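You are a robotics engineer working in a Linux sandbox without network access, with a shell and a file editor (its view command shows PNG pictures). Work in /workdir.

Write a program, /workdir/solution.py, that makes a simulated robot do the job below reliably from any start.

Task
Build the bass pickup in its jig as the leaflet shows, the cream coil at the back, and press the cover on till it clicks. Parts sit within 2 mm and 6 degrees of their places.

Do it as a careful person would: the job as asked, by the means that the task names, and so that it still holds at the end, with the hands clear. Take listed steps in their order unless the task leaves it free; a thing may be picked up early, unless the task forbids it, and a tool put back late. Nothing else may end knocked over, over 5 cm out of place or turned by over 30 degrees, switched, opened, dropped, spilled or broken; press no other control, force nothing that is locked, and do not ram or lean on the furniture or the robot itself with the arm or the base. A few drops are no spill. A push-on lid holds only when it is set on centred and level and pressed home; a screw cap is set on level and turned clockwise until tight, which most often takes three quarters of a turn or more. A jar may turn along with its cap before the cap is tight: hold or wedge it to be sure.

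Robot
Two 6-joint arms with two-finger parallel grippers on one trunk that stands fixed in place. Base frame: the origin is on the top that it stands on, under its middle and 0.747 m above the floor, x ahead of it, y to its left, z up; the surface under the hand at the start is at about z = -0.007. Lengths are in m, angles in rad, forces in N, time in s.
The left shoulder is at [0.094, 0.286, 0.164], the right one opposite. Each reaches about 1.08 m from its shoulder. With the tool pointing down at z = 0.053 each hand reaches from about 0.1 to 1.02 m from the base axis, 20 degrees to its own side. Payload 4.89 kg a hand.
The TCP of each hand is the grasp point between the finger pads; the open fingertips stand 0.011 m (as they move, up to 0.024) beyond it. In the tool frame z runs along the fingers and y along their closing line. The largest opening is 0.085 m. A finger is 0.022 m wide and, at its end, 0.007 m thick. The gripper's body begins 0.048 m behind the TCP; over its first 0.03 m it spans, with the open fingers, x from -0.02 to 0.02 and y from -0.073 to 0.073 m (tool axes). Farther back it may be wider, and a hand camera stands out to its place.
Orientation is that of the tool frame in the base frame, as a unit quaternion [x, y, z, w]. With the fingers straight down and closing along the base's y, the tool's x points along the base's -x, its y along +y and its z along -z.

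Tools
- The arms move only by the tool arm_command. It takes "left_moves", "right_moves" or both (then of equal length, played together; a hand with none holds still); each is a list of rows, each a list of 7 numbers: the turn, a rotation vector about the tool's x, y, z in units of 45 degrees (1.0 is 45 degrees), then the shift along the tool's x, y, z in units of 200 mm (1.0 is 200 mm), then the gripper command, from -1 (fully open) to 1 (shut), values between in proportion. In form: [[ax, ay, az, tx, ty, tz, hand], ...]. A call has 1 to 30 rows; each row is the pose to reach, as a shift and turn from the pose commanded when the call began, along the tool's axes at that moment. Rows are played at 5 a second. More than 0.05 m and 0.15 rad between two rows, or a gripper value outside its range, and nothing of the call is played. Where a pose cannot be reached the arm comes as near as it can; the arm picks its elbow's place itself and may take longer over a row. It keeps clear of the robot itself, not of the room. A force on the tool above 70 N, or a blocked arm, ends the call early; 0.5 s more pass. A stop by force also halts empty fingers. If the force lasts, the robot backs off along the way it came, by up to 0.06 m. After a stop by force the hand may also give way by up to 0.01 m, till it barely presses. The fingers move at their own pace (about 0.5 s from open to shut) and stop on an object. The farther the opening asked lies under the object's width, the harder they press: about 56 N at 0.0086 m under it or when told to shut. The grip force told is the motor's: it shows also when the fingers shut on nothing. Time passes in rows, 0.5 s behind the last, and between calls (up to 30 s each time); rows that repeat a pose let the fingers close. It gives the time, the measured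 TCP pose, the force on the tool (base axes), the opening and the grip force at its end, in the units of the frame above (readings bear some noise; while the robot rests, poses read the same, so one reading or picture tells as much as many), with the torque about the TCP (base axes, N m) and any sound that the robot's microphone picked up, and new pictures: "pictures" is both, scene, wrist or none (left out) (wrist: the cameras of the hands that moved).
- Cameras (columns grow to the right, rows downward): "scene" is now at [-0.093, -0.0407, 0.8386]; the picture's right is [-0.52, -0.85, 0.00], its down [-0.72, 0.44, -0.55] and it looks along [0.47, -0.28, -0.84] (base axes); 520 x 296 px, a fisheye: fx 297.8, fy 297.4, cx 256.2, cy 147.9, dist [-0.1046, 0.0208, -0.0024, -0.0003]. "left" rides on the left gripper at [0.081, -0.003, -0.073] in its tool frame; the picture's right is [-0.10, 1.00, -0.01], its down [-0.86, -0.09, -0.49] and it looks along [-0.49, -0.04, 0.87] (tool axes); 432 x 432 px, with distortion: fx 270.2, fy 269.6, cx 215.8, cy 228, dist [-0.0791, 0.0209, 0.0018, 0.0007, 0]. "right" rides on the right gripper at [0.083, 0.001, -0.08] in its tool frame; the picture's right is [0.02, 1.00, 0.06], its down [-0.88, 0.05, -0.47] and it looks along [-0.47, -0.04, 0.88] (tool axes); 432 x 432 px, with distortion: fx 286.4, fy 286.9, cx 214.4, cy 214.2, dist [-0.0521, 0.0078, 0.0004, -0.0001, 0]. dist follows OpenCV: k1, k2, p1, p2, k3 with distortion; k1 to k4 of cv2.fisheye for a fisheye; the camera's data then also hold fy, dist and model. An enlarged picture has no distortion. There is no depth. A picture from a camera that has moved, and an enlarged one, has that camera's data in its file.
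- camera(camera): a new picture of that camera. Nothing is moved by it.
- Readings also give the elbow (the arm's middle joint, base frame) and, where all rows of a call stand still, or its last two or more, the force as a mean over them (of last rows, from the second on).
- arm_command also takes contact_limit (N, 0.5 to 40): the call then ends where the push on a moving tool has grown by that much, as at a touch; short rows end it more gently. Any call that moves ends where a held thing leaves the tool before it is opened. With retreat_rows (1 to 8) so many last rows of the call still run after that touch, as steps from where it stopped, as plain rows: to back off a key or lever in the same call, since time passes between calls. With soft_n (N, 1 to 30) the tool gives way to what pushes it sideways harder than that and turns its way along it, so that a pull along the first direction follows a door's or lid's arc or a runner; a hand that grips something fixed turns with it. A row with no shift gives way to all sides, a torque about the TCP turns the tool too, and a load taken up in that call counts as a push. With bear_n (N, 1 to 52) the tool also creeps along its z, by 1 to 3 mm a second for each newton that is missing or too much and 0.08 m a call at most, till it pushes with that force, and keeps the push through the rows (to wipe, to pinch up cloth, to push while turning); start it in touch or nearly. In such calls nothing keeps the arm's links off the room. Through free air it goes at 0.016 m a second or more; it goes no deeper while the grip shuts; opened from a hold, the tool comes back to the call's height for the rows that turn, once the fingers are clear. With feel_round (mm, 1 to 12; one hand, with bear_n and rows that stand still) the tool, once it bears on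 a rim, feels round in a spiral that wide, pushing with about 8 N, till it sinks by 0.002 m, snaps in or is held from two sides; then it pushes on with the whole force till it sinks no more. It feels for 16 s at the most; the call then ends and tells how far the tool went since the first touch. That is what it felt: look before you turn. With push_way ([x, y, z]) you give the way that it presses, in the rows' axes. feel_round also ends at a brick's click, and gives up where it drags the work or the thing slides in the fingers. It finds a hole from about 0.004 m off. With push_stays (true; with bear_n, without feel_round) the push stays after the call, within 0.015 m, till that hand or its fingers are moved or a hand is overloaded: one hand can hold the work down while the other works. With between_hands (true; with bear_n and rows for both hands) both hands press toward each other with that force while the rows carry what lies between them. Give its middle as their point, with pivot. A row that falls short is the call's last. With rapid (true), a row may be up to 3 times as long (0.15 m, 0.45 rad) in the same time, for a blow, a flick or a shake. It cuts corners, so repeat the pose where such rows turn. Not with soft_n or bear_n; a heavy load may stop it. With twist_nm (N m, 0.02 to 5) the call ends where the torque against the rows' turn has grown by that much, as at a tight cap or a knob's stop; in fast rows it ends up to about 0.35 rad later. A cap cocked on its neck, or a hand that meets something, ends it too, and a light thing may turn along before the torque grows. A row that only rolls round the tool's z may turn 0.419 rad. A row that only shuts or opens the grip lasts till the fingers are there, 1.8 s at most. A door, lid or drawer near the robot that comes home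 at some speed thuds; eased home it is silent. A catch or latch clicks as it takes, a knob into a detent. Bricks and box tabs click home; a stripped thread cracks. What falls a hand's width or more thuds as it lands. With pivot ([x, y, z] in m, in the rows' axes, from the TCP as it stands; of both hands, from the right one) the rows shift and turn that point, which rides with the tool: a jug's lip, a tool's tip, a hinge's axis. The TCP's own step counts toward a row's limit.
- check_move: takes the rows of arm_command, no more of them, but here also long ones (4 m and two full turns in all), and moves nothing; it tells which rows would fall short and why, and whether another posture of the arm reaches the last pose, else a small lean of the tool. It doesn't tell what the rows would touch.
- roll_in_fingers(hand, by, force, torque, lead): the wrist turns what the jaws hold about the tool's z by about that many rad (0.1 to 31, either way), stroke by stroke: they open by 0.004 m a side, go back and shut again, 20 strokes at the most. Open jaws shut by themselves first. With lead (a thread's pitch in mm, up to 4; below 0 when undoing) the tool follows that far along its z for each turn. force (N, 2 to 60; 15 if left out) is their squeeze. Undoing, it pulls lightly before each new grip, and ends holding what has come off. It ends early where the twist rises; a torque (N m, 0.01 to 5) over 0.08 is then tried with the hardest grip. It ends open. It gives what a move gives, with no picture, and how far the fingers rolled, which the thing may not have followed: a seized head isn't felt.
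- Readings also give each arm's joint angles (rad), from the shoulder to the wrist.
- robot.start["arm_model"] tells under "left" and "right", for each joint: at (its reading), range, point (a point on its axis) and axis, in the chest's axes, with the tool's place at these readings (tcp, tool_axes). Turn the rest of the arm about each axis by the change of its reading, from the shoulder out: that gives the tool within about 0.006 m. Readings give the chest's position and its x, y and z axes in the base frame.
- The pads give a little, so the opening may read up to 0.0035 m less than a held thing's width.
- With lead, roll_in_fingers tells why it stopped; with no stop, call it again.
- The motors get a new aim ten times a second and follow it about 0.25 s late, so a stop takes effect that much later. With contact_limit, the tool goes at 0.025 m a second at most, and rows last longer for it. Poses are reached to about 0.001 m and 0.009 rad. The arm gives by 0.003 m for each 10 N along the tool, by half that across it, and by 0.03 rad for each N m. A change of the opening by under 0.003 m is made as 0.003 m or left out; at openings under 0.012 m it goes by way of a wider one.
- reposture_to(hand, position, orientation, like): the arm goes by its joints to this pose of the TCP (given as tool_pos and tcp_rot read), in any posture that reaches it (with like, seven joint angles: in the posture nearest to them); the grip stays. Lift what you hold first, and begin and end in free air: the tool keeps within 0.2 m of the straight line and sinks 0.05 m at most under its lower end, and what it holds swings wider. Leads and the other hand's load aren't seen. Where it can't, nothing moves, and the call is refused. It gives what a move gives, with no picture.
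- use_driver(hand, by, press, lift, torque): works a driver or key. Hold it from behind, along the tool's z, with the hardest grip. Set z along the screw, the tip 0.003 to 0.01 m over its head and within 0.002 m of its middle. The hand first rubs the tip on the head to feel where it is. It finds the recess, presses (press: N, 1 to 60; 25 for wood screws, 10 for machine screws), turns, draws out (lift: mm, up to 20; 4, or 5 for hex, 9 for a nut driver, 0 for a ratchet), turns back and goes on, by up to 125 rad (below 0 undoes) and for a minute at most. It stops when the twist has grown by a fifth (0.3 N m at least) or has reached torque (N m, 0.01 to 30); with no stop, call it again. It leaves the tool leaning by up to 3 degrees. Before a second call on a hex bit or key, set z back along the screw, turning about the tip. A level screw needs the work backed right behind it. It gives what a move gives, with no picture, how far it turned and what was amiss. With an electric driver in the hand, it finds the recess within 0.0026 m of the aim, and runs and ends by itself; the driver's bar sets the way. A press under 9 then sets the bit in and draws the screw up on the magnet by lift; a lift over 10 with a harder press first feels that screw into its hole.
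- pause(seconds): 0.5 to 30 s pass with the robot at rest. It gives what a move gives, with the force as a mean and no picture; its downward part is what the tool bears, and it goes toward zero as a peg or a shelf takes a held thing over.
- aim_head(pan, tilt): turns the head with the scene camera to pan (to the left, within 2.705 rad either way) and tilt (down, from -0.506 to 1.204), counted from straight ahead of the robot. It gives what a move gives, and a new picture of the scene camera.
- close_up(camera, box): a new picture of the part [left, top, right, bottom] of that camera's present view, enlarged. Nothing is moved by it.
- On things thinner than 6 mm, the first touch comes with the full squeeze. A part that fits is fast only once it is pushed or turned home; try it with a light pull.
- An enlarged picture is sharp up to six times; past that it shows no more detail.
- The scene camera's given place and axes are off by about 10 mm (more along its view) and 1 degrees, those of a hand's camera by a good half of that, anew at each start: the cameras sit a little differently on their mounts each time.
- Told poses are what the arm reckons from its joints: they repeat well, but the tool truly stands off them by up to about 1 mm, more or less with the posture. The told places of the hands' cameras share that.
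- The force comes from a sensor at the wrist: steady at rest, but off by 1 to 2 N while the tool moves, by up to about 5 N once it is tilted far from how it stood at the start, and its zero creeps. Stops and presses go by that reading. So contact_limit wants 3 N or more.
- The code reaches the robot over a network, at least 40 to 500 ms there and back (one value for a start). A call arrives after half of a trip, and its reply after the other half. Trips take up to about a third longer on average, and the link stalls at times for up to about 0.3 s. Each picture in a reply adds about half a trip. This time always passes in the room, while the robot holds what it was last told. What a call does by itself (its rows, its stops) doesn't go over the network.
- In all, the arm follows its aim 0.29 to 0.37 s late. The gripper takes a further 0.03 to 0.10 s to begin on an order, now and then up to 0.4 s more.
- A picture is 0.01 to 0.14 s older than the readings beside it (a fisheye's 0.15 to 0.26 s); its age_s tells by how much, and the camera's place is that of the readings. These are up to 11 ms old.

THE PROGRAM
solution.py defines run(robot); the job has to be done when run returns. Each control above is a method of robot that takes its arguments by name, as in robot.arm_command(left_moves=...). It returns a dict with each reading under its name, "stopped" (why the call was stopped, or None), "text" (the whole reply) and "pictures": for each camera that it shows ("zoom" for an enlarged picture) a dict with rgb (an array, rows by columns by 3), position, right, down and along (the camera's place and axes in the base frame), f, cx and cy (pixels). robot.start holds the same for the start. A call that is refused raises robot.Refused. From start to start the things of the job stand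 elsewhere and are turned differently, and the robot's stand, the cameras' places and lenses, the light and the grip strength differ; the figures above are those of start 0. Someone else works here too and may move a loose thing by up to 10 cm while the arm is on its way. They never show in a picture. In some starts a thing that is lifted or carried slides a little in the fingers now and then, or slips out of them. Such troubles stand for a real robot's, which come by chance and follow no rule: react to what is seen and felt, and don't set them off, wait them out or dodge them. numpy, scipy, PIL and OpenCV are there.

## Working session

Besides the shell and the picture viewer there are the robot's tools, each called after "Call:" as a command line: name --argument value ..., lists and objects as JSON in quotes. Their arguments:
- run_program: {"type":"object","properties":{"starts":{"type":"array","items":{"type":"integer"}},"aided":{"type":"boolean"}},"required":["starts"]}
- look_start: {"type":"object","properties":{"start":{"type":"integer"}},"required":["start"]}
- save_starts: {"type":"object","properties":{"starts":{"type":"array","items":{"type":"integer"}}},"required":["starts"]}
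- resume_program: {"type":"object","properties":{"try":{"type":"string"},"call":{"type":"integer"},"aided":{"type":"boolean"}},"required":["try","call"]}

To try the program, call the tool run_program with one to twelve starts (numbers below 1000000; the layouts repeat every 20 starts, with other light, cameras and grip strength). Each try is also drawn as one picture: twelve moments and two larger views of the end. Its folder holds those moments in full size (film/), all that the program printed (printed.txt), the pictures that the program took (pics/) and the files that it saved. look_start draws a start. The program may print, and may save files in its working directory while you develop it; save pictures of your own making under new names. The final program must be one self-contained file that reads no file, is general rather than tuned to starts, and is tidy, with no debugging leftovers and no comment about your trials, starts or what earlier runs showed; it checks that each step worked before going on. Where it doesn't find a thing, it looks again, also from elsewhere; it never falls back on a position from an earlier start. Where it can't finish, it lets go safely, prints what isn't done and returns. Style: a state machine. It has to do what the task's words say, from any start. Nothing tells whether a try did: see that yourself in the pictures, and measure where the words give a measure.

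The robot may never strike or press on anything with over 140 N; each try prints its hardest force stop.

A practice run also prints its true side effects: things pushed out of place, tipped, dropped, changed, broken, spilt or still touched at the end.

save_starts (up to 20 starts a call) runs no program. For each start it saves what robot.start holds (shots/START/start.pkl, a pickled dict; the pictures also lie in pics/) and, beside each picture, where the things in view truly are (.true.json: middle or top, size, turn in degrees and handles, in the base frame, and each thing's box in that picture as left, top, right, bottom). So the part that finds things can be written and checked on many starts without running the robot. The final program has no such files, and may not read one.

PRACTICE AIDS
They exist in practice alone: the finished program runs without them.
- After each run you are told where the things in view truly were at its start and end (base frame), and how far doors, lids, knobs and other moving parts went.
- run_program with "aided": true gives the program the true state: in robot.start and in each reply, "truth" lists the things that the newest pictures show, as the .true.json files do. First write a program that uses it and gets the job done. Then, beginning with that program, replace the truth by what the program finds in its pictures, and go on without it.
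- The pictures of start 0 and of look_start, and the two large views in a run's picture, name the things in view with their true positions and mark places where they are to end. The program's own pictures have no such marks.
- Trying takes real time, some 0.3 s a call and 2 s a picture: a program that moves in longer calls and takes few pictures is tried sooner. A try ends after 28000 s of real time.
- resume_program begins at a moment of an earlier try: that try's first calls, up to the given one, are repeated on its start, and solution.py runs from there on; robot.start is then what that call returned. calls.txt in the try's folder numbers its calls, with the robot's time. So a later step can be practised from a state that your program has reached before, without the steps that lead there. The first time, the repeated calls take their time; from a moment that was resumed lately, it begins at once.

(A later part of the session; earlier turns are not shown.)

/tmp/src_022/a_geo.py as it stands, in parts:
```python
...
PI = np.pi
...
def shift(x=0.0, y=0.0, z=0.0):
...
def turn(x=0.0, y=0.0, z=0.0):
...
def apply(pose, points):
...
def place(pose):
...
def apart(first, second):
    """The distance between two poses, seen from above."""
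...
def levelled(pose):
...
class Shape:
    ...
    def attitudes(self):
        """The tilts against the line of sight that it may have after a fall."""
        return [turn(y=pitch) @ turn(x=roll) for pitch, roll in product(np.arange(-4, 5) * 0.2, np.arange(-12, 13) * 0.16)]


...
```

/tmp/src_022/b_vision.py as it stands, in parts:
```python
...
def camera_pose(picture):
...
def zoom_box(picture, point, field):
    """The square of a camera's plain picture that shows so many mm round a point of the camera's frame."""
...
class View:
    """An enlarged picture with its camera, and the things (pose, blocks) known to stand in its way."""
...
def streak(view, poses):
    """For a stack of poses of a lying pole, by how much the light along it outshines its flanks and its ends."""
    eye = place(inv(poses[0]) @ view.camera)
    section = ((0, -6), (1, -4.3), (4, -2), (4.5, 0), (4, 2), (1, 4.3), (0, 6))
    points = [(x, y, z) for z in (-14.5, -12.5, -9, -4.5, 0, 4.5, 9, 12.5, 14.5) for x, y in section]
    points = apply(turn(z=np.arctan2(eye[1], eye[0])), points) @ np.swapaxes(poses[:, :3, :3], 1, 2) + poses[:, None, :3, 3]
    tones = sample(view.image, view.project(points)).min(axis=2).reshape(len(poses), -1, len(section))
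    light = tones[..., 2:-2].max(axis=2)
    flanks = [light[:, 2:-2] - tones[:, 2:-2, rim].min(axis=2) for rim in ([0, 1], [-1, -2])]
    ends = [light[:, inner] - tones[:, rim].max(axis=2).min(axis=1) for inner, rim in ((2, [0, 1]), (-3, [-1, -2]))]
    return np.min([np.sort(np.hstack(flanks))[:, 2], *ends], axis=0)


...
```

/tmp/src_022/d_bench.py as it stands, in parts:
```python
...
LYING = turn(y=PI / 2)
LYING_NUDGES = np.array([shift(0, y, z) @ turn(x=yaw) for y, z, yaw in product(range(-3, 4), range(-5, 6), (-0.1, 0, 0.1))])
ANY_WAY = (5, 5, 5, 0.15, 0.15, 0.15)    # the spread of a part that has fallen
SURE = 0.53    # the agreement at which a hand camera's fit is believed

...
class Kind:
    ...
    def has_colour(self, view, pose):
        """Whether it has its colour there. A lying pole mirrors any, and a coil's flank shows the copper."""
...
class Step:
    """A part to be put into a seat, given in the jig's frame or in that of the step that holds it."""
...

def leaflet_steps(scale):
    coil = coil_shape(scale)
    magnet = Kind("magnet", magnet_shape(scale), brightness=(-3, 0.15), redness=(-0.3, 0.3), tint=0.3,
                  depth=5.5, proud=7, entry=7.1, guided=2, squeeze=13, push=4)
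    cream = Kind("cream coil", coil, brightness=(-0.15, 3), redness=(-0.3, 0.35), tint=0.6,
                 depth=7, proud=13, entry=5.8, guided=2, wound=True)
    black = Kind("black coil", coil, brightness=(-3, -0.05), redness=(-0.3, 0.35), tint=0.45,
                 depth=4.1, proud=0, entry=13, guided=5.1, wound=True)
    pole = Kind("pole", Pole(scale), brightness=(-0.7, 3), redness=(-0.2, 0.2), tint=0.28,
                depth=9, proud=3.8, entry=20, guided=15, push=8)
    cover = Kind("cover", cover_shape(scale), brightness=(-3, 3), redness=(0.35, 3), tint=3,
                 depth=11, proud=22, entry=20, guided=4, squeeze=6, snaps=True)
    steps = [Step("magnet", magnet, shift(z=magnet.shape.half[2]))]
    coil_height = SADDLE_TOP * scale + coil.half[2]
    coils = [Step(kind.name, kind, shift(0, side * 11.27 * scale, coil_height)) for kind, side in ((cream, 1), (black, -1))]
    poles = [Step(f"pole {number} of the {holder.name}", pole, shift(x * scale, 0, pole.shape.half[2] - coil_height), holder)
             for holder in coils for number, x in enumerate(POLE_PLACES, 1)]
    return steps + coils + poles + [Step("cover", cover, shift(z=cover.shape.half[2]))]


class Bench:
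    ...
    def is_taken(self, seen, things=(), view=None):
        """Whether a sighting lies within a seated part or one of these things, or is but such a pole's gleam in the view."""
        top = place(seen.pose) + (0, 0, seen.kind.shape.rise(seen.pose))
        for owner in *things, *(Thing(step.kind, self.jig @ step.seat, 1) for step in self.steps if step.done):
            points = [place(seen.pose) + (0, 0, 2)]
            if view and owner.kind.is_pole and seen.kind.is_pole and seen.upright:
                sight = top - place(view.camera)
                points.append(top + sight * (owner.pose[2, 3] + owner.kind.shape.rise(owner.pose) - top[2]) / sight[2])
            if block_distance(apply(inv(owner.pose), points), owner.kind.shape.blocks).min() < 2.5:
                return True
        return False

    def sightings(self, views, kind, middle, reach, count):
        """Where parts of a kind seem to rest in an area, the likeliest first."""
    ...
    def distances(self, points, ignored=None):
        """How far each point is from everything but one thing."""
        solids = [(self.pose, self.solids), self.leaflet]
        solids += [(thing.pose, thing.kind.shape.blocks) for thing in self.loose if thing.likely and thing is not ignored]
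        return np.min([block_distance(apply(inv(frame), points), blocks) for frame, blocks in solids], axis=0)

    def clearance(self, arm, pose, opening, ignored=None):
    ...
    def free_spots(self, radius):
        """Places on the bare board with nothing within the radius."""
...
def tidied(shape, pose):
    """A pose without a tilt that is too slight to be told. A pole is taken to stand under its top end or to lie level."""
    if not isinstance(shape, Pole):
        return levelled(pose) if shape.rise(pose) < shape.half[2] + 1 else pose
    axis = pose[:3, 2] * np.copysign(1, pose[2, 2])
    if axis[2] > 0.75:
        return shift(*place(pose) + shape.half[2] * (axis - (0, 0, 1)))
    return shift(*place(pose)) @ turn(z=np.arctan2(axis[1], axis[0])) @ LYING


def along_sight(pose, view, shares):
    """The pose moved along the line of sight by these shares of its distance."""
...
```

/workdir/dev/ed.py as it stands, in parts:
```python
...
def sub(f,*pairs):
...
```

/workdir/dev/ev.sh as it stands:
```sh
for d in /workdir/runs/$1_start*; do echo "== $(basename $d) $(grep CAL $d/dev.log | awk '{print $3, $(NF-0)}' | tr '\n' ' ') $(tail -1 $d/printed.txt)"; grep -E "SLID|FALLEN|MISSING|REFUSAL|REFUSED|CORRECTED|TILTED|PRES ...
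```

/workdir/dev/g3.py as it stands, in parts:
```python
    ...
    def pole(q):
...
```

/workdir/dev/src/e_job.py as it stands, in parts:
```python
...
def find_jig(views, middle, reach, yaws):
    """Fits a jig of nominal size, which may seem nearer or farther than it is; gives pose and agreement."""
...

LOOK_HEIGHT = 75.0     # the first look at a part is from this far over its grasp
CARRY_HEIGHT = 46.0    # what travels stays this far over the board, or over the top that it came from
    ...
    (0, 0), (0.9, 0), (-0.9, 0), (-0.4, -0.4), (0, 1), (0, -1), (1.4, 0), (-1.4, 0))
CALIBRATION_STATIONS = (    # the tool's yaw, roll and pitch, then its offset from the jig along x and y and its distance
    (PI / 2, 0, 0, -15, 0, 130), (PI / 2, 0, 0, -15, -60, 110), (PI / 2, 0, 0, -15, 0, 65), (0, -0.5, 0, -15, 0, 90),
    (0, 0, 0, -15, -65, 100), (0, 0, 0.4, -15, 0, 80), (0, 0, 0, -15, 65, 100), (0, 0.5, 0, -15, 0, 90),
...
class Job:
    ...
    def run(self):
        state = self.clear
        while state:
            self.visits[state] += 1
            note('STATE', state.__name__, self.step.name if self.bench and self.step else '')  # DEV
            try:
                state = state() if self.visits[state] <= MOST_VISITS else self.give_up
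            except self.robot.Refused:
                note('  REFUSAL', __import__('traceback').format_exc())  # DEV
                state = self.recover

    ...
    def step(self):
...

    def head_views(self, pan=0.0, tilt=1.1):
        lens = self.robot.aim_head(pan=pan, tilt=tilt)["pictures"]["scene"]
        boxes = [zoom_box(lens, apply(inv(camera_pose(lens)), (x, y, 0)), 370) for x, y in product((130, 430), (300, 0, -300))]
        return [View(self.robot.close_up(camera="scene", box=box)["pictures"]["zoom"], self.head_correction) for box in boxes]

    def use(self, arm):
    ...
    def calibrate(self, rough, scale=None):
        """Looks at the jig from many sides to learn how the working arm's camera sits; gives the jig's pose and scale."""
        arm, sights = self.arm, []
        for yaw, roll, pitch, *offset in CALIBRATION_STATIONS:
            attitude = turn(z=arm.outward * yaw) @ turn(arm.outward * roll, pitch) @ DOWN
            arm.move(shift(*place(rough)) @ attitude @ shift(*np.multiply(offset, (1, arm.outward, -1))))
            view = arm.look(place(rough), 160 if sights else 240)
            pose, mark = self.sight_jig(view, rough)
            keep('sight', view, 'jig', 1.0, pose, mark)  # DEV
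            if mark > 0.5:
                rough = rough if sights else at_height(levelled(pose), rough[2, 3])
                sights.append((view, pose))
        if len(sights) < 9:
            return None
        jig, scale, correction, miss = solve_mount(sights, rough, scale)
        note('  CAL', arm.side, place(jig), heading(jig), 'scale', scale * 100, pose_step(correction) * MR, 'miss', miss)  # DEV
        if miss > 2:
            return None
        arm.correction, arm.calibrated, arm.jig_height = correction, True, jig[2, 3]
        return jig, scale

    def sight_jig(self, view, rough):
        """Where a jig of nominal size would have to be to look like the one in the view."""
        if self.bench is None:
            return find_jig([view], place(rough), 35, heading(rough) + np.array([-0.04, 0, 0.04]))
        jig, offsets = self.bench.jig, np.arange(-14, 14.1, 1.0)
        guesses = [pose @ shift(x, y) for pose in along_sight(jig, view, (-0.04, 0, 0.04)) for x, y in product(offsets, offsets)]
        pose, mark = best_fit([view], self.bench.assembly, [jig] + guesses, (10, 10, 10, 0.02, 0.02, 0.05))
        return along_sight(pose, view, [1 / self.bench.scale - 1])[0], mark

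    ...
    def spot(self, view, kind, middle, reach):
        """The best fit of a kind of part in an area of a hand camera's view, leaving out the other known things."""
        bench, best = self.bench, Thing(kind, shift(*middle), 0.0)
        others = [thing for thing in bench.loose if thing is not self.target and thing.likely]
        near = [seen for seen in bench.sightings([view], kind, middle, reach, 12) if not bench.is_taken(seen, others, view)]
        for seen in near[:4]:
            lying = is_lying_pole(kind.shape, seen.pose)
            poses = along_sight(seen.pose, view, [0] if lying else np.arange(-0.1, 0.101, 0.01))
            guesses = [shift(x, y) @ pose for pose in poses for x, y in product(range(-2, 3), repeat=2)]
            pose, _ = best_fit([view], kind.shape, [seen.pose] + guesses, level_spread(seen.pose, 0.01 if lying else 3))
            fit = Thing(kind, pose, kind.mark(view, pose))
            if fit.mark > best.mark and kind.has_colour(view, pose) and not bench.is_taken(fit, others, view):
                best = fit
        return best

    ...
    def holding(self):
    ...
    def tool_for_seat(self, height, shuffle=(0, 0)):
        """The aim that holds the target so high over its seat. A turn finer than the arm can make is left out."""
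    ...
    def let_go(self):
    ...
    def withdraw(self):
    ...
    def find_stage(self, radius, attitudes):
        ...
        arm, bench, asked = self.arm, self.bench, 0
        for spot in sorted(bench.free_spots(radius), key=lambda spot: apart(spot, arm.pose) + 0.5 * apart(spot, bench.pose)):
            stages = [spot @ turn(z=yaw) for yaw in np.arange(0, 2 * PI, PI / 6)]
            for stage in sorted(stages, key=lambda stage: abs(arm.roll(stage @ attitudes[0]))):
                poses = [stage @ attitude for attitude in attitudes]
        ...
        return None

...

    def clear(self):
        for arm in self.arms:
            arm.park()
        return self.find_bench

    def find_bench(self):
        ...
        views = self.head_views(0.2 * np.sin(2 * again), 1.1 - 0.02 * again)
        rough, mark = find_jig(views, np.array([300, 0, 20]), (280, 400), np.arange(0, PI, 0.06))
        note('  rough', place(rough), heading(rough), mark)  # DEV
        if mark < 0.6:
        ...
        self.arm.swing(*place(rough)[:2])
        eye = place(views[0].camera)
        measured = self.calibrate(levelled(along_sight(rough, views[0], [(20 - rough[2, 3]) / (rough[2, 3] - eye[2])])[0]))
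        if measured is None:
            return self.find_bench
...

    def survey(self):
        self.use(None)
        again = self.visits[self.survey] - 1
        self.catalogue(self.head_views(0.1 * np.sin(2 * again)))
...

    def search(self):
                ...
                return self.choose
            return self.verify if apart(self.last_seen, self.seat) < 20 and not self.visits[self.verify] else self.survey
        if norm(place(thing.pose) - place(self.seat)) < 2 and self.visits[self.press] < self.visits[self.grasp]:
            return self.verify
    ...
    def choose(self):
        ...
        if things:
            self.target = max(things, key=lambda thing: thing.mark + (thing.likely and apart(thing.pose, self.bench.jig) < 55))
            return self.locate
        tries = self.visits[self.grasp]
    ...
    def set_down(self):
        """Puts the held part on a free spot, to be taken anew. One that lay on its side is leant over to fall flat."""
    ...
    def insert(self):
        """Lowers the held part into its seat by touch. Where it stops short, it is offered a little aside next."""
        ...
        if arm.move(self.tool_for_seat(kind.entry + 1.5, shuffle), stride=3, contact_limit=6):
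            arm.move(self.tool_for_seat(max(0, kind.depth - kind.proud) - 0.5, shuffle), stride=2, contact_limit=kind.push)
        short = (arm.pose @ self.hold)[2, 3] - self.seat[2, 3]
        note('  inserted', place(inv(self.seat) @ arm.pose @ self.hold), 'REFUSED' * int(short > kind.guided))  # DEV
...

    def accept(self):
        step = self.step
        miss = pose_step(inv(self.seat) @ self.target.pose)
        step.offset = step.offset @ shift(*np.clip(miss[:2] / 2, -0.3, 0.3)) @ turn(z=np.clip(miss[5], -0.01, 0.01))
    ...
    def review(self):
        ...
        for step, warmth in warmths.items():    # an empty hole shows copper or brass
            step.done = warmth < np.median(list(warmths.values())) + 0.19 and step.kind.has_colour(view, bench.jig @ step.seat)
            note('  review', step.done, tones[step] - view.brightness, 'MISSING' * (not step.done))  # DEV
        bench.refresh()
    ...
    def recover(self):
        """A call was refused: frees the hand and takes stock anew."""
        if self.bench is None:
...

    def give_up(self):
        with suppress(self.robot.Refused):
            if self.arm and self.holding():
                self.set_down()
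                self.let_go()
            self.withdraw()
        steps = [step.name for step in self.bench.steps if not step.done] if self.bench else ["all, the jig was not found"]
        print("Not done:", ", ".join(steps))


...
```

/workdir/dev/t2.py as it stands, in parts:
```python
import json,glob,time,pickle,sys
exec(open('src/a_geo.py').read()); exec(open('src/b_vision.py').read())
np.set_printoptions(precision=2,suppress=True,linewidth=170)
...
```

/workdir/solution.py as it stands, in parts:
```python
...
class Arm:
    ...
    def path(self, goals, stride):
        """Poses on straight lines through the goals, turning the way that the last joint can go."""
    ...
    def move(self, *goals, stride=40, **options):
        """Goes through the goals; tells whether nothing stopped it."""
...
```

```bash
cd /workdir/dev; cat > /tmp/e.py <<'E'
import sys; sys.path.insert(0,'/workdir/dev')
from ed import *
sub('a_geo.py','''        return [turn(y=pitch) @ turn(x=roll) for pitch, roll in product(np.arange(-4, 5) * 0.2, np.arange(-12, 13) * 0.16)]
''','''        return [turn(y=0.2 * pitch) @ turn(x=0.16 * roll) for pitch, roll in product(range(-4, 5), range(-12, 13))]
''')
sub('b_vision.py','''    points = apply(turn(z=np.arctan2(eye[1], eye[0])), points) @ np.swapaxes(poses[:, :3, :3], 1, 2) + poses[:, None, :3, 3]
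''','''    points = apply(turn(z=np.arctan2(eye[1], eye[0])), points)
    points = points @ np.swapaxes(poses[:, :3, :3], 1, 2) + poses[:, None, :3, 3]
''')
sub('d_bench.py','''LYING_NUDGES = np.array([shift(0, y, z) @ turn(x=yaw) for y, z, yaw in product(range(-3, 4), range(-5, 6), (-0.1, 0, 0.1))])
''','''LYING_NUDGES = np.array([shift(0, y, z) @ turn(x=yaw)
                         for y, z, yaw in product(range(-3, 4), range(-5, 6), (-0.1, 0, 0.1))])
''','''    coils = [Step(kind.name, kind, shift(0, side * 11.27 * scale, coil_height)) for kind, side in ((cream, 1), (black, -1))]
    poles = [Step(f"pole {number} of the {holder.name}", pole, shift(x * scale, 0, pole.shape.half[2] - coil_height), holder)
''','''    pole_height = pole.shape.half[2] - coil_height
    coils = [Step(kind.name, kind, shift(0, side * 11.27 * scale, coil_height))
             for kind, side in ((cream, 1), (black, -1))]
    poles = [Step(f"pole {number} of the {holder.name}", pole, shift(x * scale, 0, pole_height), holder)
''','''def leaflet_steps(scale):
''','''def leaflet_steps(scale):
    """The leaflet's steps in their order, for a kit of this size."""
''','''"""Whether a sighting lies within a seated part or one of these things, or is but such a pole's gleam in the view."""''',
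'''"""Whether a sighting lies within a seated part or one of these things, or is only such a pole's gleam."""''',
'''        solids += [(thing.pose, thing.kind.shape.blocks) for thing in self.loose if thing.likely and thing is not ignored]
''','''        solids += [(thing.pose, thing.kind.shape.blocks)
                   for thing in self.loose if thing.likely and thing is not ignored]
''','''"""A pose without a tilt that is too slight to be told. A pole is taken to stand under its top end or to lie level."""''',
'''"""A pose without a tilt that is too slight to be told. A pole stands under its top end or lies level."""''')
sub('e_job.py','''CALIBRATION_STATIONS = (    # the tool's yaw, roll and pitch, then its offset from the jig along x and y and its distance
''','''CALIBRATION_STATIONS = (    # the tool's yaw, roll and pitch, its offset from the jig along x and y, its distance
''','''        boxes = [zoom_box(lens, apply(inv(camera_pose(lens)), (x, y, 0)), 370) for x, y in product((130, 430), (300, 0, -300))]
        return [View(self.robot.close_up(camera="scene", box=box)["pictures"]["zoom"], self.head_correction) for box in boxes]
''','''        middles = apply(inv(camera_pose(lens)), list(product((130, 430), (300, 0, -300), [0])))
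        replies = [self.robot.close_up(camera="scene", box=zoom_box(lens, middle, 370)) for middle in middles]
        return [View(reply["pictures"]["zoom"], self.head_correction) for reply in replies]
''','''    def head_views(self, pan=0.0, tilt=1.1):
''','''    def head_views(self, pan=0.0, tilt=1.1):
        """Enlarged views that together cover the top in front of the robot."""
''','''"""Looks at the jig from many sides to learn how the working arm's camera sits; gives the jig's pose and scale."""''',
'''"""Looks at the jig from many sides to learn how the arm's camera sits; gives the jig's pose and scale."""''',
'''        guesses = [pose @ shift(x, y) for pose in along_sight(jig, view, (-0.04, 0, 0.04)) for x, y in product(offsets, offsets)]
''','''        guesses = [pose @ shift(x, y) for pose in along_sight(jig, view, (-0.04, 0, 0.04))
                   for x, y in product(offsets, offsets)]
''','''        near = [seen for seen in bench.sightings([view], kind, middle, reach, 12) if not bench.is_taken(seen, others, view)]
        for seen in near[:4]:
''','''        near = bench.sightings([view], kind, middle, reach, 12)
        for seen in [seen for seen in near if not bench.is_taken(seen, others, view)][:4]:
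''','''        for spot in sorted(bench.free_spots(radius), key=lambda spot: apart(spot, arm.pose) + 0.5 * apart(spot, bench.pose)):
''','''        spots = bench.free_spots(radius)
        for spot in sorted(spots, key=lambda spot: apart(spot, arm.pose) + 0.5 * apart(spot, bench.pose)):
''','''        rough, mark = find_jig(views, np.array([300, 0, 20]), (280, 400), np.arange(0, PI, 0.06))
''','''        rough, mark = find_jig(views, np.array([300, 0, SEARCH_HEIGHT]), (280, 400), np.arange(0, PI, 0.06))
''','''        eye = place(views[0].camera)
        measured = self.calibrate(levelled(along_sight(rough, views[0], [(20 - rough[2, 3]) / (rough[2, 3] - eye[2])])[0]))
''','''        share = (SEARCH_HEIGHT - rough[2, 3]) / (rough[2, 3] - views[0].camera[2, 3])
        measured = self.calibrate(levelled(along_sight(rough, views[0], [share])[0]))
''','''LOOK_HEIGHT = 75.0 ''','''SEARCH_HEIGHT = 20.0   # the jig is looked for about so far over the top, till its height is measured
LOOK_HEIGHT = 75.0 ''','''            return self.verify if apart(self.last_seen, self.seat) < 20 and not self.visits[self.verify] else self.survey
''','''            may_be_seated = apart(self.last_seen, self.seat) < 20 and not self.visits[self.verify]
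            return self.verify if may_be_seated else self.survey
''','''            self.target = max(things, key=lambda thing: thing.mark + (thing.likely and apart(thing.pose, self.bench.jig) < 55))
''','''            in_the_way = [thing for thing in things if thing.likely and apart(thing.pose, self.bench.jig) < 55]
            self.target = max(in_the_way or things, key=lambda thing: thing.mark)
''','''            arm.move(self.tool_for_seat(max(0, kind.depth - kind.proud) - 0.5, shuffle), stride=2, contact_limit=kind.push)
''','''            lowest = max(0, kind.depth - kind.proud) - 0.5    # the fingertips let it go no deeper
            arm.move(self.tool_for_seat(lowest, shuffle), stride=2, contact_limit=kind.push)
''','''            step.done = warmth < np.median(list(warmths.values())) + 0.19 and step.kind.has_colour(view, bench.jig @ step.seat)
''','''            like_the_rest = warmth < np.median(list(warmths.values())) + 0.19
            step.done = like_the_rest and step.kind.has_colour(view, bench.jig @ step.seat)
''','''        steps = [step.name for step in self.bench.steps if not step.done] if self.bench else ["all, the jig was not found"]
        print("Not done:", ", ".join(steps))
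''','''        if self.bench:
            print("Not done:", ", ".join(step.name for step in self.bench.steps if not step.done))
        else:
            print("Nothing is done: the jig was not found.")
''','''            except self.robot.Refused:
                note''','''            except (self.robot.Refused, ValueError):
                note''','''        with suppress(self.robot.Refused):
            if self.arm and self.holding():
                self.set_down()
                self.let_go()
            self.withdraw()
''','''        with suppress(self.robot.Refused, ValueError):
            if self.arm and self.holding():
                self.set_down()
                self.let_go()
            self.withdraw()
''','''"""A call was refused: frees the hand and takes stock anew."""''','''"""A call was refused or a fit broke down: frees the hand and takes stock anew."""''',
'''    def clear(self):
''','''    def clear(self):
        """Swings both arms out of the head camera's view."""
''','''    def survey(self):
''','''    def survey(self):
        """Looks over the whole top anew with the head camera."""
''','''    def accept(self):
''','''    def accept(self):
        """Ticks the step off and notes how its part sits."""
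''','''    def give_up(self):
''','''    def give_up(self):
        """Puts down what is held, clears the hand and tells what is left."""
''')
E
python /tmp/e.py; python build.py final; python lint.py; grep -n "#" ../solution.py | grep -v -- "----" | cut -c1-150; python build.py
```

```text
1730 lines
undefined set()
139:        self.half = self.blocks[0, 1] + bevel    # rounded edges make it look smaller than it is
140:        self.relief = relief                     # how deep its plan reaches below its top
310:        self.brightness = np.median(greenest.mean(axis=1))    # that of the board, if it shows
526:SCATTER = 0.3    # of where a move ends about its aim
565:        self.clicked = False           # whether a click has been heard
567:        self.aim = self.pose           # the commanded pose, which the rows of a call start from
568:        self.doubt = SCATTER ** 2      # the variance of its place
703:ANY_WAY = (5, 5, 5, 0.15, 0.15, 0.15)    # the spread of a part that has fallen
704:SURE = 0.53    # the agreement at which a hand camera's fit is believed
712:    brightness: tuple    # range of its log brightness against the board's
713:    redness: tuple       # range of its log red against green
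714:    tint: float          # the most that its log red, green and blue differ
715:    depth: float         # how far the fingertips reach below its top
716:    proud: float         # how far its top stands, seated, over what lies under the fingertips
717:    entry: float         # how high over its seat it first meets the assembly
718:    guided: float        # below this height over its seat it can only go home
719:    squeeze: float = 8   # how far under its width the fingers are told to go
720:    push: float = 5      # the force at which lowering it ends
1049:SEARCH_HEIGHT = 20.0   # the jig is looked for about so far over the top, till its height is measured
1050:LOOK_HEIGHT = 75.0     # the first look at a part is from this far over its grasp
1051:CARRY_HEIGHT = 46.0    # what travels stays this far over the board, or over the top that it came from
1052:MOST_VISITS = 40       # of one state for one step
1053:SHUFFLES = (           # where a part is offered to its seat, in turn
1056:CALIBRATION_STATIONS = (    # the tool's yaw, roll and pitch, its offset from the jig along x and y, its distance
1061:PRESS_PLACES = (0, -25, 25)    # along the cover, in turn
1062:PITCH = 0.96           # of the hand that takes a lying pole to stand it up
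1071:        self.arm = None                # the arm that is not parked
1074:        self.target = None             # the thing being fetched
1075:        self.hold = None               # its pose in the tool frame
1076:        self.gap = 0.0                 # the room between each finger and it on the way down
1078:        self.lifts = 0                 # how often any part was lifted
1079:        self.offers = 0                # how often the held part was offered to its seat
1081:        self.last_seen = None          # where a part went missing
1082:        self.unswept = []              # places still to be searched with a hand camera
1083:        self.misses = []               # sightings that a closer look did not bear out
1315:            pose = still @ shift((inv(still) @ held)[0, 3] / 2)    # one view tells lengthwise no better than the grasp
1608:            lowest = max(0, kind.depth - kind.proud) - 0.5    # the fingertips let it go no deeper
1618:        arm.move(raised, raised @ turn(z=0.025 * (-1) ** self.offers), stride=5)    # so that the wrist settles anew
1658:                arm.aim = shift(z=-0.4 * force) @ arm.pose    # the arm has given way by about so much
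1694:        for step, warmth in warmths.items():    # an empty hole shows copper or brass
1785 lines
```

Call:
run_program --starts '[80,81,82,103,84,85,106,87,88,69]'

```text
start 80: the program ran to its end; ended at 700 s after 435 calls; force stops 0; side effects: none; picture: runs/024_start80/film.png
truly, at the start (base frame, m): bar magnet middle [0.169, 0.219, 0.015], turned -121.0 degrees; cream coil middle [0.229, 0.222, 0.011], turned -87.0 degrees; black coil middle [0.305, 0.167, 0.011], turned -32.0 degrees; pickup cover middle [0.343, -0.011, 0.016], turned -175.0 degrees; pickup leaflet middle [0.578, 0.085, 0.126], turned -95.0 degrees; blue band t-shirt middle [0.654, 0.458, 0.035], its own corners (two of the hem, then the upper outer ends) [[0.639, 0.569, -0.005], [0.677, 0.442, -0.005], [0.526, 0.545, -0.005], [0.713, 0.533, -0.006]], the middle of its top edge [0.629, 0.331, -0.004], 13% lying open; pickup kit board middle [0.284, 0.049, 0.006], turned -87.0 degrees; pickup base plate middle [0.242, 0.047, 0.023], turned -87.0 degrees
truly, at the end (base frame, m): cream coil middle [0.254, 0.048, 0.032], turned -87.0 degrees; black coil middle [0.232, 0.047, 0.032], turned 93.0 degrees; pole piece middle [0.231, 0.073, 0.03], turned 59.0 degrees; pole piece middle [0.255, 0.039, 0.03], turned 37.0 degrees; pole piece middle [0.232, 0.038, 0.03], turned -99.0 degrees; pole piece middle [0.232, 0.056, 0.03], turned -31.0 degrees; pole piece middle [0.253, 0.057, 0.03], turned 171.0 degrees; pole piece middle [0.233, 0.021, 0.03], turned -55.0 degrees; pole piece middle [0.255, 0.022, 0.03], turned -165.0 degrees; pole piece middle [0.253, 0.074, 0.03], turned -86.0 degrees; pickup cover middle [0.243, 0.047, 0.03], turned 93.0 degrees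; pickup base plate middle [0.243, 0.047, 0.023], turned -87.0 degrees; pickup kit board middle [0.284, 0.049, 0.006], turned -87.0 degrees; pickup leaflet middle [0.578, 0.085, 0.126], turned -95.0 degrees
The pickup is built and its cover has clicked home.

start 81: the program ran to its end; ended at 554 s after 408 calls; force stops 0; side effects: none; picture: runs/024_start81/film.png
truly, at the start (base frame, m): bar magnet middle [0.159, 0.186, 0.016], turned 93.0 degrees; cream coil middle [0.21, 0.139, 0.012], turned -117.0 degrees; black coil middle [0.274, 0.204, 0.012], turned -84.0 degrees; pole piece middle [0.392, -0.104, 0.018], turned -121.0 degrees; pickup cover middle [0.328, 0.056, 0.018], turned -165.0 degrees; pickup leaflet middle [0.549, 0.075, 0.127], turned -83.0 degrees; blue band t-shirt middle [0.628, 0.448, 0.036], its own corners (two of the hem, then the upper outer ends) [[0.607, 0.558, -0.004], [0.652, 0.433, -0.005], [0.496, 0.528, -0.004], [0.683, 0.525, -0.005]], the middle of its top edge [0.609, 0.32, -0.003], 13% lying open; pickup kit board middle [0.278, 0.022, 0.008], turned -84.0 degrees; pickup base plate middle [0.235, 0.017, 0.025], turned -84.0 degrees
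truly, at the end (base frame, m): cream coil middle [0.247, 0.019, 0.034], turned -85.0 degrees; black coil middle [0.224, 0.017, 0.034], turned -85.0 degrees; pole piece middle [0.223, 0.027, 0.032], turned -51.0 degrees; pole piece middle [0.247, 0.01, 0.032], turned -6.0 degrees; pole piece middle [0.246, 0.029, 0.032], turned -111.0 degrees; pole piece middle [0.244, 0.046, 0.032], turned 136.0 degrees; pole piece middle [0.225, 0.008, 0.032], turned -156.0 degrees; pole piece middle [0.221, 0.045, 0.032], turned -28.0 degrees; pole piece middle [0.226, -0.009, 0.032], turned -117.0 degrees; pole piece middle [0.249, -0.007, 0.032], turned -58.0 degrees; pickup cover middle [0.235, 0.018, 0.032], turned -85.0 degrees; pickup base plate middle [0.235, 0.018, 0.025], turned -84.0 degrees; pickup kit board middle [0.278, 0.022, 0.008], turned -84.0 degrees; pickup leaflet middle [0.549, 0.075, 0.127], turned -83.0 degrees
The pickup is built and its cover has clicked home.

start 82: the program ran to its end; ended at 638 s after 421 calls; force stops 0; side effects: none; picture: runs/024_start82/film.png
truly, at the start (base frame, m): bar magnet middle [0.253, 0.156, 0.021], turned 87.0 degrees; cream coil middle [0.316, 0.152, 0.017], turned -93.0 degrees; black coil middle [0.418, 0.055, 0.017], turned 113.0 degrees; pole piece middle [0.477, -0.19, 0.022], turned -7.0 degrees; pole piece middle [0.415, -0.171, 0.022], turned -33.0 degrees; pickup cover middle [0.45, -0.087, 0.022], turned 88.0 degrees; pickup leaflet middle [0.631, -0.051, 0.131], turned -93.0 degrees; pickup kit board middle [0.354, -0.035, 0.012], turned -93.0 degrees; pickup base plate middle [0.311, -0.032, 0.03], turned -93.0 degrees; blue band t-shirt middle [0.766, 0.332, 0.04],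 its own corners (two of the hem, then the upper outer ends) [[0.763, 0.445, 0.0], [0.787, 0.314, 0.0], [0.648, 0.432, 0.0], [0.832, 0.401, -0.001]], the middle of its top edge [0.727, 0.209, 0.001], 13% lying open
truly, at the end (base frame, m): cream coil middle [0.323, -0.032, 0.039], turned -93.0 degrees; black coil middle [0.3, -0.031, 0.039], turned 87.0 degrees; pole piece middle [0.323, -0.023, 0.037], turned -149.0 degrees; pole piece middle [0.324, -0.005, 0.037], turned -127.0 degrees; pole piece middle [0.321, -0.06, 0.037], turned 76.0 degrees; pole piece middle [0.3, -0.041, 0.037], turned 121.0 degrees; pole piece middle [0.298, -0.058, 0.037], turned -125.0 degrees; pole piece middle [0.322, -0.042, 0.037], turned 98.0 degrees; pole piece middle [0.301, -0.003, 0.037], turned 8.0 degrees; pole piece middle [0.3, -0.022, 0.037], turned -105.0 degrees; pickup cover middle [0.311, -0.032, 0.036], turned 87.0 degrees; pickup base plate middle [0.311, -0.032, 0.03], turned -93.0 degrees; pickup kit board middle [0.354, -0.035, 0.012], turned -93.0 degrees; pickup leaflet middle [0.631, -0.051, 0.131], turned -93.0 degrees
The pickup is built and its cover has clicked home.

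start 103: the program ran to its end; ended at 561 s after 455 calls; force stops 0; side effects: none; picture: runs/024_start103/film.png
truly, at the start (base frame, m): bar magnet middle [0.226, 0.191, 0.017], turned -103.0 degrees; cream coil middle [0.231, 0.129, 0.013], turned -145.0 degrees; black coil middle [0.336, 0.174, 0.013], turned -97.0 degrees; pole piece middle [0.347, -0.153, 0.019], turned -179.0 degrees; pole piece middle [0.435, -0.036, 0.019], turned 127.0 degrees; pole piece middle [0.459, 0.073, 0.019], turned -23.0 degrees; pole piece middle [0.355, -0.07, 0.019], turned 84.0 degrees; pickup cover middle [0.361, 0.013, 0.018], turned -159.0 degrees; pickup leaflet middle [0.584, -0.018, 0.128], turned -96.0 degrees; blue band t-shirt middle [0.734, 0.338, 0.037], its own corners (two of the hem, then the upper outer ends) [[0.738, 0.451, -0.003], [0.754, 0.319, -0.003], [0.623, 0.445, -0.003], [0.805, 0.403, -0.004]], the middle of its top edge [0.688, 0.217, -0.002], 13% lying open; pickup kit board middle [0.3, -0.002, 0.009], turned -97.0 degrees
truly, at the end (base frame, m): cream coil middle [0.27, 0.001, 0.034], turned -97.0 degrees; black coil middle [0.248, 0.004, 0.034], turned -97.0 degrees; pole piece middle [0.267, -0.025, 0.032], turned -128.0 degrees; pole piece middle [0.249, 0.013, 0.032], turned -176.0 degrees; pole piece middle [0.244, -0.022, 0.032], turned 74.0 degrees; pole piece middle [0.251, 0.03, 0.032], turned 62.0 degrees; pole piece middle [0.27, -0.007, 0.032], turned 28.0 degrees; pole piece middle [0.246, -0.005, 0.032], turned -153.0 degrees; pole piece middle [0.274, 0.028, 0.032], turned 48.0 degrees; pole piece middle [0.271, 0.01, 0.032], turned 139.0 degrees; pickup cover middle [0.259, 0.003, 0.032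], turned 83.0 degrees; pickup base plate middle [0.259, 0.003, 0.026], turned -97.0 degrees; pickup kit board middle [0.301, -0.002, 0.009], turned -97.0 degrees; pickup leaflet middle [0.584, -0.018, 0.128], turned -96.0 degrees
The pickup is built and its cover has clicked home.

start 84: the program ran to its end; ended at 555 s after 413 calls; force stops 0; side effects: none; picture: runs/024_start84/film.png
truly, at the start (base frame, m): bar magnet middle [0.136, 0.219, 0.013], turned -84.0 degrees; cream coil middle [0.198, 0.225, 0.01], turned -84.0 degrees; black coil middle [0.259, 0.231, 0.01], turned -84.0 degrees; pole piece middle [0.333, -0.098, 0.015], turned 8.0 degrees; pickup cover middle [0.331, 0.038, 0.015], turned 174.0 degrees; pickup leaflet middle [0.539, 0.077, 0.124], turned -84.0 degrees; blue band t-shirt middle [0.612, 0.476, 0.033], its own corners (two of the hem, then the upper outer ends) [[0.592, 0.587, -0.007], [0.636, 0.462, -0.007], [0.48, 0.556, -0.007], [0.667, 0.554, -0.007]], the middle of its top edge [0.594, 0.348, -0.005], 13% lying open; pickup kit board middle [0.263, 0.05, 0.005], turned -84.0 degrees
truly, at the end (base frame, m): cream coil middle [0.232, 0.047, 0.031], turned -84.0 degrees; black coil middle [0.209, 0.045, 0.031], turned -84.0 degrees; pole piece middle [0.229, 0.074, 0.029], turned -41.0 degrees; pole piece middle [0.206, 0.071, 0.029], turned 175.0 degrees; pole piece middle [0.231, 0.056, 0.029], turned 62.0 degrees; pole piece middle [0.21, 0.035, 0.029], turned -95.0 degrees; pole piece middle [0.208, 0.053, 0.029], turned -95.0 degrees; pole piece middle [0.212, 0.018, 0.029], turned 154.0 degrees; pole piece middle [0.233, 0.038, 0.029], turned 70.0 degrees; pole piece middle [0.234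, 0.02, 0.029], turned 153.0 degrees; pickup cover middle [0.22, 0.046, 0.029], turned 96.0 degrees; pickup base plate middle [0.22, 0.046, 0.022], turned -84.0 degrees; pickup kit board middle [0.263, 0.05, 0.005], turned -84.0 degrees; pickup leaflet middle [0.539, 0.077, 0.124], turned -84.0 degrees
The pickup is built and its cover has clicked home.

start 85: the program ran to its end; ended at 648 s after 450 calls; force stops 0; side effects: none; picture: runs/024_start85/film.png
truly, at the start (base frame, m): bar magnet middle [0.218, 0.118, 0.014], turned -84.0 degrees; cream coil middle [0.288, 0.056, 0.011], turned 90.0 degrees; black coil middle [0.393, 0.067, 0.011], turned -57.0 degrees; pole piece middle [0.427, -0.284, 0.016], turned -81.0 degrees; pole piece middle [0.457, -0.202, 0.016], turned -71.0 degrees; pole piece middle [0.376, -0.372, 0.005], turned -117.0 degrees; pole piece middle [0.446, -0.154, 0.016], turned -13.0 degrees; pole piece middle [0.391, -0.159, 0.016], turned -153.0 degrees; pickup cover middle [0.456, -0.018, 0.016], turned -73.0 degrees; pickup leaflet middle [0.626, -0.01, 0.125], turned -83.0 degrees; blue band t-shirt middle [0.689, 0.383, 0.035], its own corners (two of the hem, then the upper outer ends) [[0.668, 0.493, -0.005], [0.714, 0.369, -0.006], [0.556, 0.462, -0.006], [0.744, 0.462, -0.006]], the middle of its top edge [0.673, 0.255, -0.004], 13% lying open; pickup kit board middle [0.346, -0.048, 0.006], turned -84.0 degrees; pickup base plate middle [0.304, -0.053, 0.023], turned -84.0 degrees
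truly, at the end (base frame, m): cream coil middle [0.315, -0.052, 0.032], turned 97.0 degrees; black coil middle [0.293, -0.054, 0.032], turned -84.0 degrees; pole piece middle [0.292, -0.045, 0.03], turned -140.0 degrees; pole piece middle [0.314, -0.043, 0.03], turned 18.0 degrees; pole piece middle [0.294, -0.063, 0.03], turned 153.0 degrees; pole piece middle [0.318, -0.079, 0.03], turned 16.0 degrees; pole piece middle [0.312, -0.025, 0.03], turned -87.0 degrees; pole piece middle [0.295, -0.081, 0.03], turned -50.0 degrees; pole piece middle [0.316, -0.061, 0.03], turned 62.0 degrees; pole piece middle [0.29, -0.027, 0.03], turned -72.0 degrees; pickup cover middle [0.304, -0.053, 0.03], turned -83.0 degrees; pickup base plate middle [0.304, -0.053, 0.023], turned -84.0 degrees; pickup kit board middle [0.346, -0.048, 0.006], turned -84.0 degrees; pickup leaflet middle [0.626, -0.01, 0.125], turned -83.0 degrees
The pickup is built and its cover has clicked home.

start 106: the program ran to its end; ended at 556 s after 368 calls; force stops 0; side effects: none; picture: runs/024_start106/film.png
truly, at the start (base frame, m): bar magnet middle [0.225, 0.252, 0.02], turned -84.0 degrees; cream coil middle [0.289, 0.259, 0.016], turned -84.0 degrees; black coil middle [0.364, 0.198, 0.016], turned 71.0 degrees; pole piece middle [0.438, -0.075, 0.022], turned -41.0 degrees; pole piece middle [0.471, -0.05, 0.022], turned 64.0 degrees; pole piece middle [0.515, 0.085, 0.022], turned 63.0 degrees; pole piece middle [0.377, -0.069, 0.022], turned 80.0 degrees; pickup cover middle [0.437, 0.095, 0.022], turned 38.0 degrees; pickup leaflet middle [0.634, 0.107, 0.13], turned -84.0 degrees; pickup kit board middle [0.357, 0.078, 0.011], turned -84.0 degrees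; pickup base plate middle [0.313, 0.073, 0.029], turned -84.0 degrees
truly, at the end (base frame, m): cream coil middle [0.326, 0.075, 0.038], turned -84.0 degrees; black coil middle [0.302, 0.072, 0.038], turned 96.0 degrees; pole piece middle [0.325, 0.084, 0.036], turned 18.0 degrees; pole piece middle [0.323, 0.103, 0.036], turned 130.0 degrees; pole piece middle [0.327, 0.066, 0.036], turned 163.0 degrees; pole piece middle [0.302, 0.081, 0.036], turned -65.0 degrees; pole piece middle [0.329, 0.048, 0.036], turned -96.0 degrees; pole piece middle [0.305, 0.044, 0.036], turned 129.0 degrees; pole piece middle [0.3, 0.1, 0.036], turned -173.0 degrees; pole piece middle [0.304, 0.063, 0.036], turned 149.0 degrees; pickup cover middle [0.314, 0.074, 0.036], turned 96.0 degrees; pickup base plate middle [0.314, 0.074, 0.029], turned -84.0 degrees; pickup kit board middle [0.357, 0.078, 0.011], turned -84.0 degrees; pickup leaflet middle [0.634, 0.107, 0.13], turned -84.0 degrees
The pickup is built and its cover has clicked home.

start 87: the program ran to its end; ended at 694 s after 486 calls; force stops 0; side effects: none; picture: runs/024_start87/film.png
truly, at the start (base frame, m): bar magnet middle [0.273, 0.193, 0.016], turned -95.0 degrees; cream coil middle [0.334, 0.187, 0.012], turned -95.0 degrees; black coil middle [0.391, 0.13, 0.012], turned -55.0 degrees; pole piece middle [0.377, 0.096, 0.018], turned -55.0 degrees; pole piece middle [0.375, -0.095, 0.018], turned 89.0 degrees; pickup cover middle [0.462, 0.041, 0.018], turned 3.0 degrees; pickup leaflet middle [0.64, -0.021, 0.127], turned -95.0 degrees; pickup kit board middle [0.364, 0.005, 0.008], turned -95.0 degrees; pickup base plate middle [0.322, 0.009, 0.025], turned -95.0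 degrees; blue band t-shirt middle [0.788, 0.357, 0.036], its own corners (two of the hem, then the upper outer ends) [[0.79, 0.469, -0.004], [0.809, 0.338, -0.004], [0.674, 0.461, -0.004], [0.857, 0.423, -0.004]], the middle of its top edge [0.746, 0.235, -0.002], 13% lying open
truly, at the end (base frame, m): cream coil middle [0.333, 0.008, 0.034], turned -95.0 degrees; black coil middle [0.311, 0.011, 0.034], turned -95.0 degrees; pole piece middle [0.335, 0.035, 0.031], turned 28.0 degrees; pole piece middle [0.311, 0.019, 0.031], turned -129.0 degrees; pole piece middle [0.331, -0.019, 0.031], turned 96.0 degrees; pole piece middle [0.313, 0.037, 0.031], turned -54.0 degrees; pole piece middle [0.308, -0.016, 0.031], turned 141.0 degrees; pole piece middle [0.31, 0.002, 0.031], turned 124.0 degrees; pole piece middle [0.334, 0.017, 0.031], turned -45.0 degrees; pole piece middle [0.332, -0.001, 0.031], turned 163.0 degrees; pickup cover middle [0.322, 0.009, 0.031], turned -95.0 degrees; pickup base plate middle [0.322, 0.009, 0.025], turned -95.0 degrees; pickup kit board middle [0.364, 0.005, 0.008], turned -95.0 degrees; pickup leaflet middle [0.64, -0.021, 0.127], turned -95.0 degrees
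The pickup is built and its cover has clicked home.

start 88: the program ran to its end; ended at 727 s after 584 calls; force stops 0; side effects: none; picture: runs/024_start88/film.png
truly, at the start (base frame, m): bar magnet middle [0.277, 0.232, 0.022], turned 81.0 degrees; cream coil middle [0.296, 0.16, 0.018], turned -120.0 degrees; black coil middle [0.392, 0.219, 0.018], turned -97.0 degrees; pole piece middle [0.379, -0.023, 0.023], turned -103.0 degrees; pickup cover middle [0.427, 0.084, 0.023], turned 66.0 degrees; pickup leaflet middle [0.633, 0.016, 0.132], turned -96.0 degrees; pickup base plate middle [0.311, 0.041, 0.031], turned -97.0 degrees; pickup kit board middle [0.355, 0.035, 0.013], turned -97.0 degrees; blue band t-shirt middle [0.789, 0.376, 0.041], its own corners (two of the hem, then the upper outer ends) [[0.793, 0.488, 0.001], [0.809, 0.356, 0.0], [0.678, 0.483, 0.0], [0.86, 0.44, 0.0]], the middle of its top edge [0.743, 0.255, 0.002], 13% lying open
truly, at the end (base frame, m): cream coil middle [0.323, 0.04, 0.04], turned -97.0 degrees; black coil middle [0.3, 0.043, 0.04], turned -97.0 degrees; pole piece middle [0.297, 0.015, 0.038], turned 46.0 degrees; pole piece middle [0.321, 0.013, 0.038], turned -18.0 degrees; pole piece middle [0.325, 0.05, 0.038], turned -52.0 degrees; pole piece middle [0.327, 0.068, 0.038], turned 139.0 degrees; pole piece middle [0.303, 0.071, 0.038], turned 72.0 degrees; pole piece middle [0.323, 0.031, 0.038], turned -53.0 degrees; pole piece middle [0.301, 0.053, 0.038], turned -125.0 degrees; pole piece middle [0.299, 0.033, 0.038], turned -150.0 degrees; pickup cover middle [0.312, 0.041, 0.038], turned 83.0 degrees; pickup base plate middle [0.312, 0.041, 0.031], turned -97.0 degrees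; pickup kit board middle [0.355, 0.035, 0.013], turned -97.0 degrees; pickup leaflet middle [0.633, 0.016, 0.132], turned -96.0 degrees
The pickup is built and its cover has clicked home.

start 69: the program ran to its end; ended at 521 s after 399 calls; force stops 0; side effects: none; picture: runs/024_start69/film.png
truly, at the start (base frame, m): bar magnet middle [0.251, 0.235, 0.017], turned -96.0 degrees; cream coil middle [0.314, 0.228, 0.013], turned -96.0 degrees; black coil middle [0.386, 0.166, 0.013], turned 57.0 degrees; pickup cover middle [0.407, 0.03, 0.018], turned 138.0 degrees; blue band t-shirt middle [0.771, 0.387, 0.036], its own corners (two of the hem, then the upper outer ends) [[0.774, 0.5, -0.004], [0.792, 0.368, -0.004], [0.659, 0.493, -0.004], [0.841, 0.452, -0.004]], the middle of its top edge [0.727, 0.266, -0.002], 13% lying open; pickup leaflet middle [0.618, 0.02, 0.127], turned -96.0 degrees; pickup kit board middle [0.341, 0.042, 0.008], turned -96.0 degrees
truly, at the end (base frame, m): cream coil middle [0.31, 0.046, 0.035], turned -97.0 degrees; black coil middle [0.288, 0.048, 0.035], turned 84.0 degrees; pole piece middle [0.309, 0.037, 0.032], turned -176.0 degrees; pole piece middle [0.285, 0.022, 0.032], turned 163.0 degrees; pole piece middle [0.288, 0.057, 0.032], turned -62.0 degrees; pole piece middle [0.287, 0.04, 0.032], turned -107.0 degrees; pole piece middle [0.314, 0.073, 0.032], turned -130.0 degrees; pole piece middle [0.307, 0.019, 0.032], turned -131.0 degrees; pole piece middle [0.311, 0.055, 0.032], turned 72.0 degrees; pole piece middle [0.29, 0.075, 0.032], turned -130.0 degrees; pickup cover middle [0.299, 0.047, 0.032], turned 84.0 degrees; pickup base plate middle [0.299, 0.047, 0.026],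 turned -96.0 degrees; pickup kit board middle [0.341, 0.042, 0.008], turned -96.0 degrees; pickup leaflet middle [0.618, 0.02, 0.127], turned -96.0 degrees
The pickup is built and its cover has clicked home.
```

```bash
cd /workdir/dev; cp -r src /tmp/src_024; sh ev.sh 024 60 | sed -E 's/[0-9]+ PRESSED [-0-9.]+ False\|//g; s/ \[([^]]*) ([-0-9.]+) ?\] REFUSED/R\2/g'
```

```text
== 024_start103 right 0.23 left 0.48  The pickup is built and its cover has clicked home.
234 SLID|452 PRESSED -0.35 True|
== 024_start106 right 0.24  The pickup is built and its cover has clicked home.
54 dropped magnet|62 FALLEN [-186.32 -72.34 -3.64] [0. 0. 1.] 0.62|76 R7.82|79 R7.71|155 R20.97|365 PRESSED -0.23 True|
== 024_start69 right 0.3 left 0.52  The pickup is built and its cover has clicked home.
61 R7.21|396 PRESSED -0.62 True|
== 024_start80 right 0.23 left 0.47  The pickup is built and its cover has clicked home.
78 pass_over cream coil|78 survey cream coil|124 pass_over black coil|124 survey black coil|432 PRESSED -0.85 True|
== 024_start81 right 0.27  The pickup is built and its cover has clicked home.
75 pass_over cream coil|76 survey cream coil|319 stand_up pole 4 black coil|405 PRESSED -0.3 True|
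== 024_start82 right 0.28 left 0.4  The pickup is built and its cover has clicked home.
114 dropped black coil|122 FALLEN [-24.67 17.87 27.33] [0. 0. 1.] 0.65|289 SLID|400 SLID|418 PRESSED -0.86 True|
== 024_start84 right 0.25 left 0.3  The pickup is built and its cover has clicked home.
61 R7.37|64 R7.07|410 PRESSED -0.23 True|
== 024_start85 right 0.16 left 0.38  The pickup is built and its cover has clicked home.
55 dropped magnet|63 FALLEN [-179.04 -60.16 -1.22] [-0.27 0.96 -0.03] 0.81|71 set_down magnet|127 R2.96|127 CORRECTED 2.82|130 R5.32|133 R5.22|135 R9.03|135 CORRECTED -3.25|138 SLID|447 PRESSED -0.65 True|
== 024_start87 right 0.26 left 0.26  The pickup is built and its cover has clicked home.
61 R7.16|64 R7.06|67 R7.26|70 R7.16|126 pass_over black coil|126 survey black coil|147 pass_over black coil|147 survey black coil|254 R19.77|483 PRESSED -0.83 True|
== 024_start88 right 0.24  The pickup is built and its cover has clicked home.
62 R7.65|65 R7.45|68 R7.76|71 R7.46|79 R7.46|82 R7.46|85 R7.67|88 R7.47|96 R7.77|99 R7.47|102 R7.67|105 R7.47|113 R7.58|116 R7.58|119 R7.58|122 R7.58|123 set_down magnet|140 survey magnet|171 R7.51|174 R7.71|177 R7.71|180 R7.81|183 SLID|188 R8.47|188 CORRECTED -1.09|196 R7.2|199 R7.1|202 R7.6|210 R7.|213 R7.6|216 R7.4|219 R7.4|227 R7.41|230 R7.21|233 R7.61|236 R7.41|237 set_down magnet|254 survey magnet|284 R7.47|581 PRESSED -0.5 True|
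```

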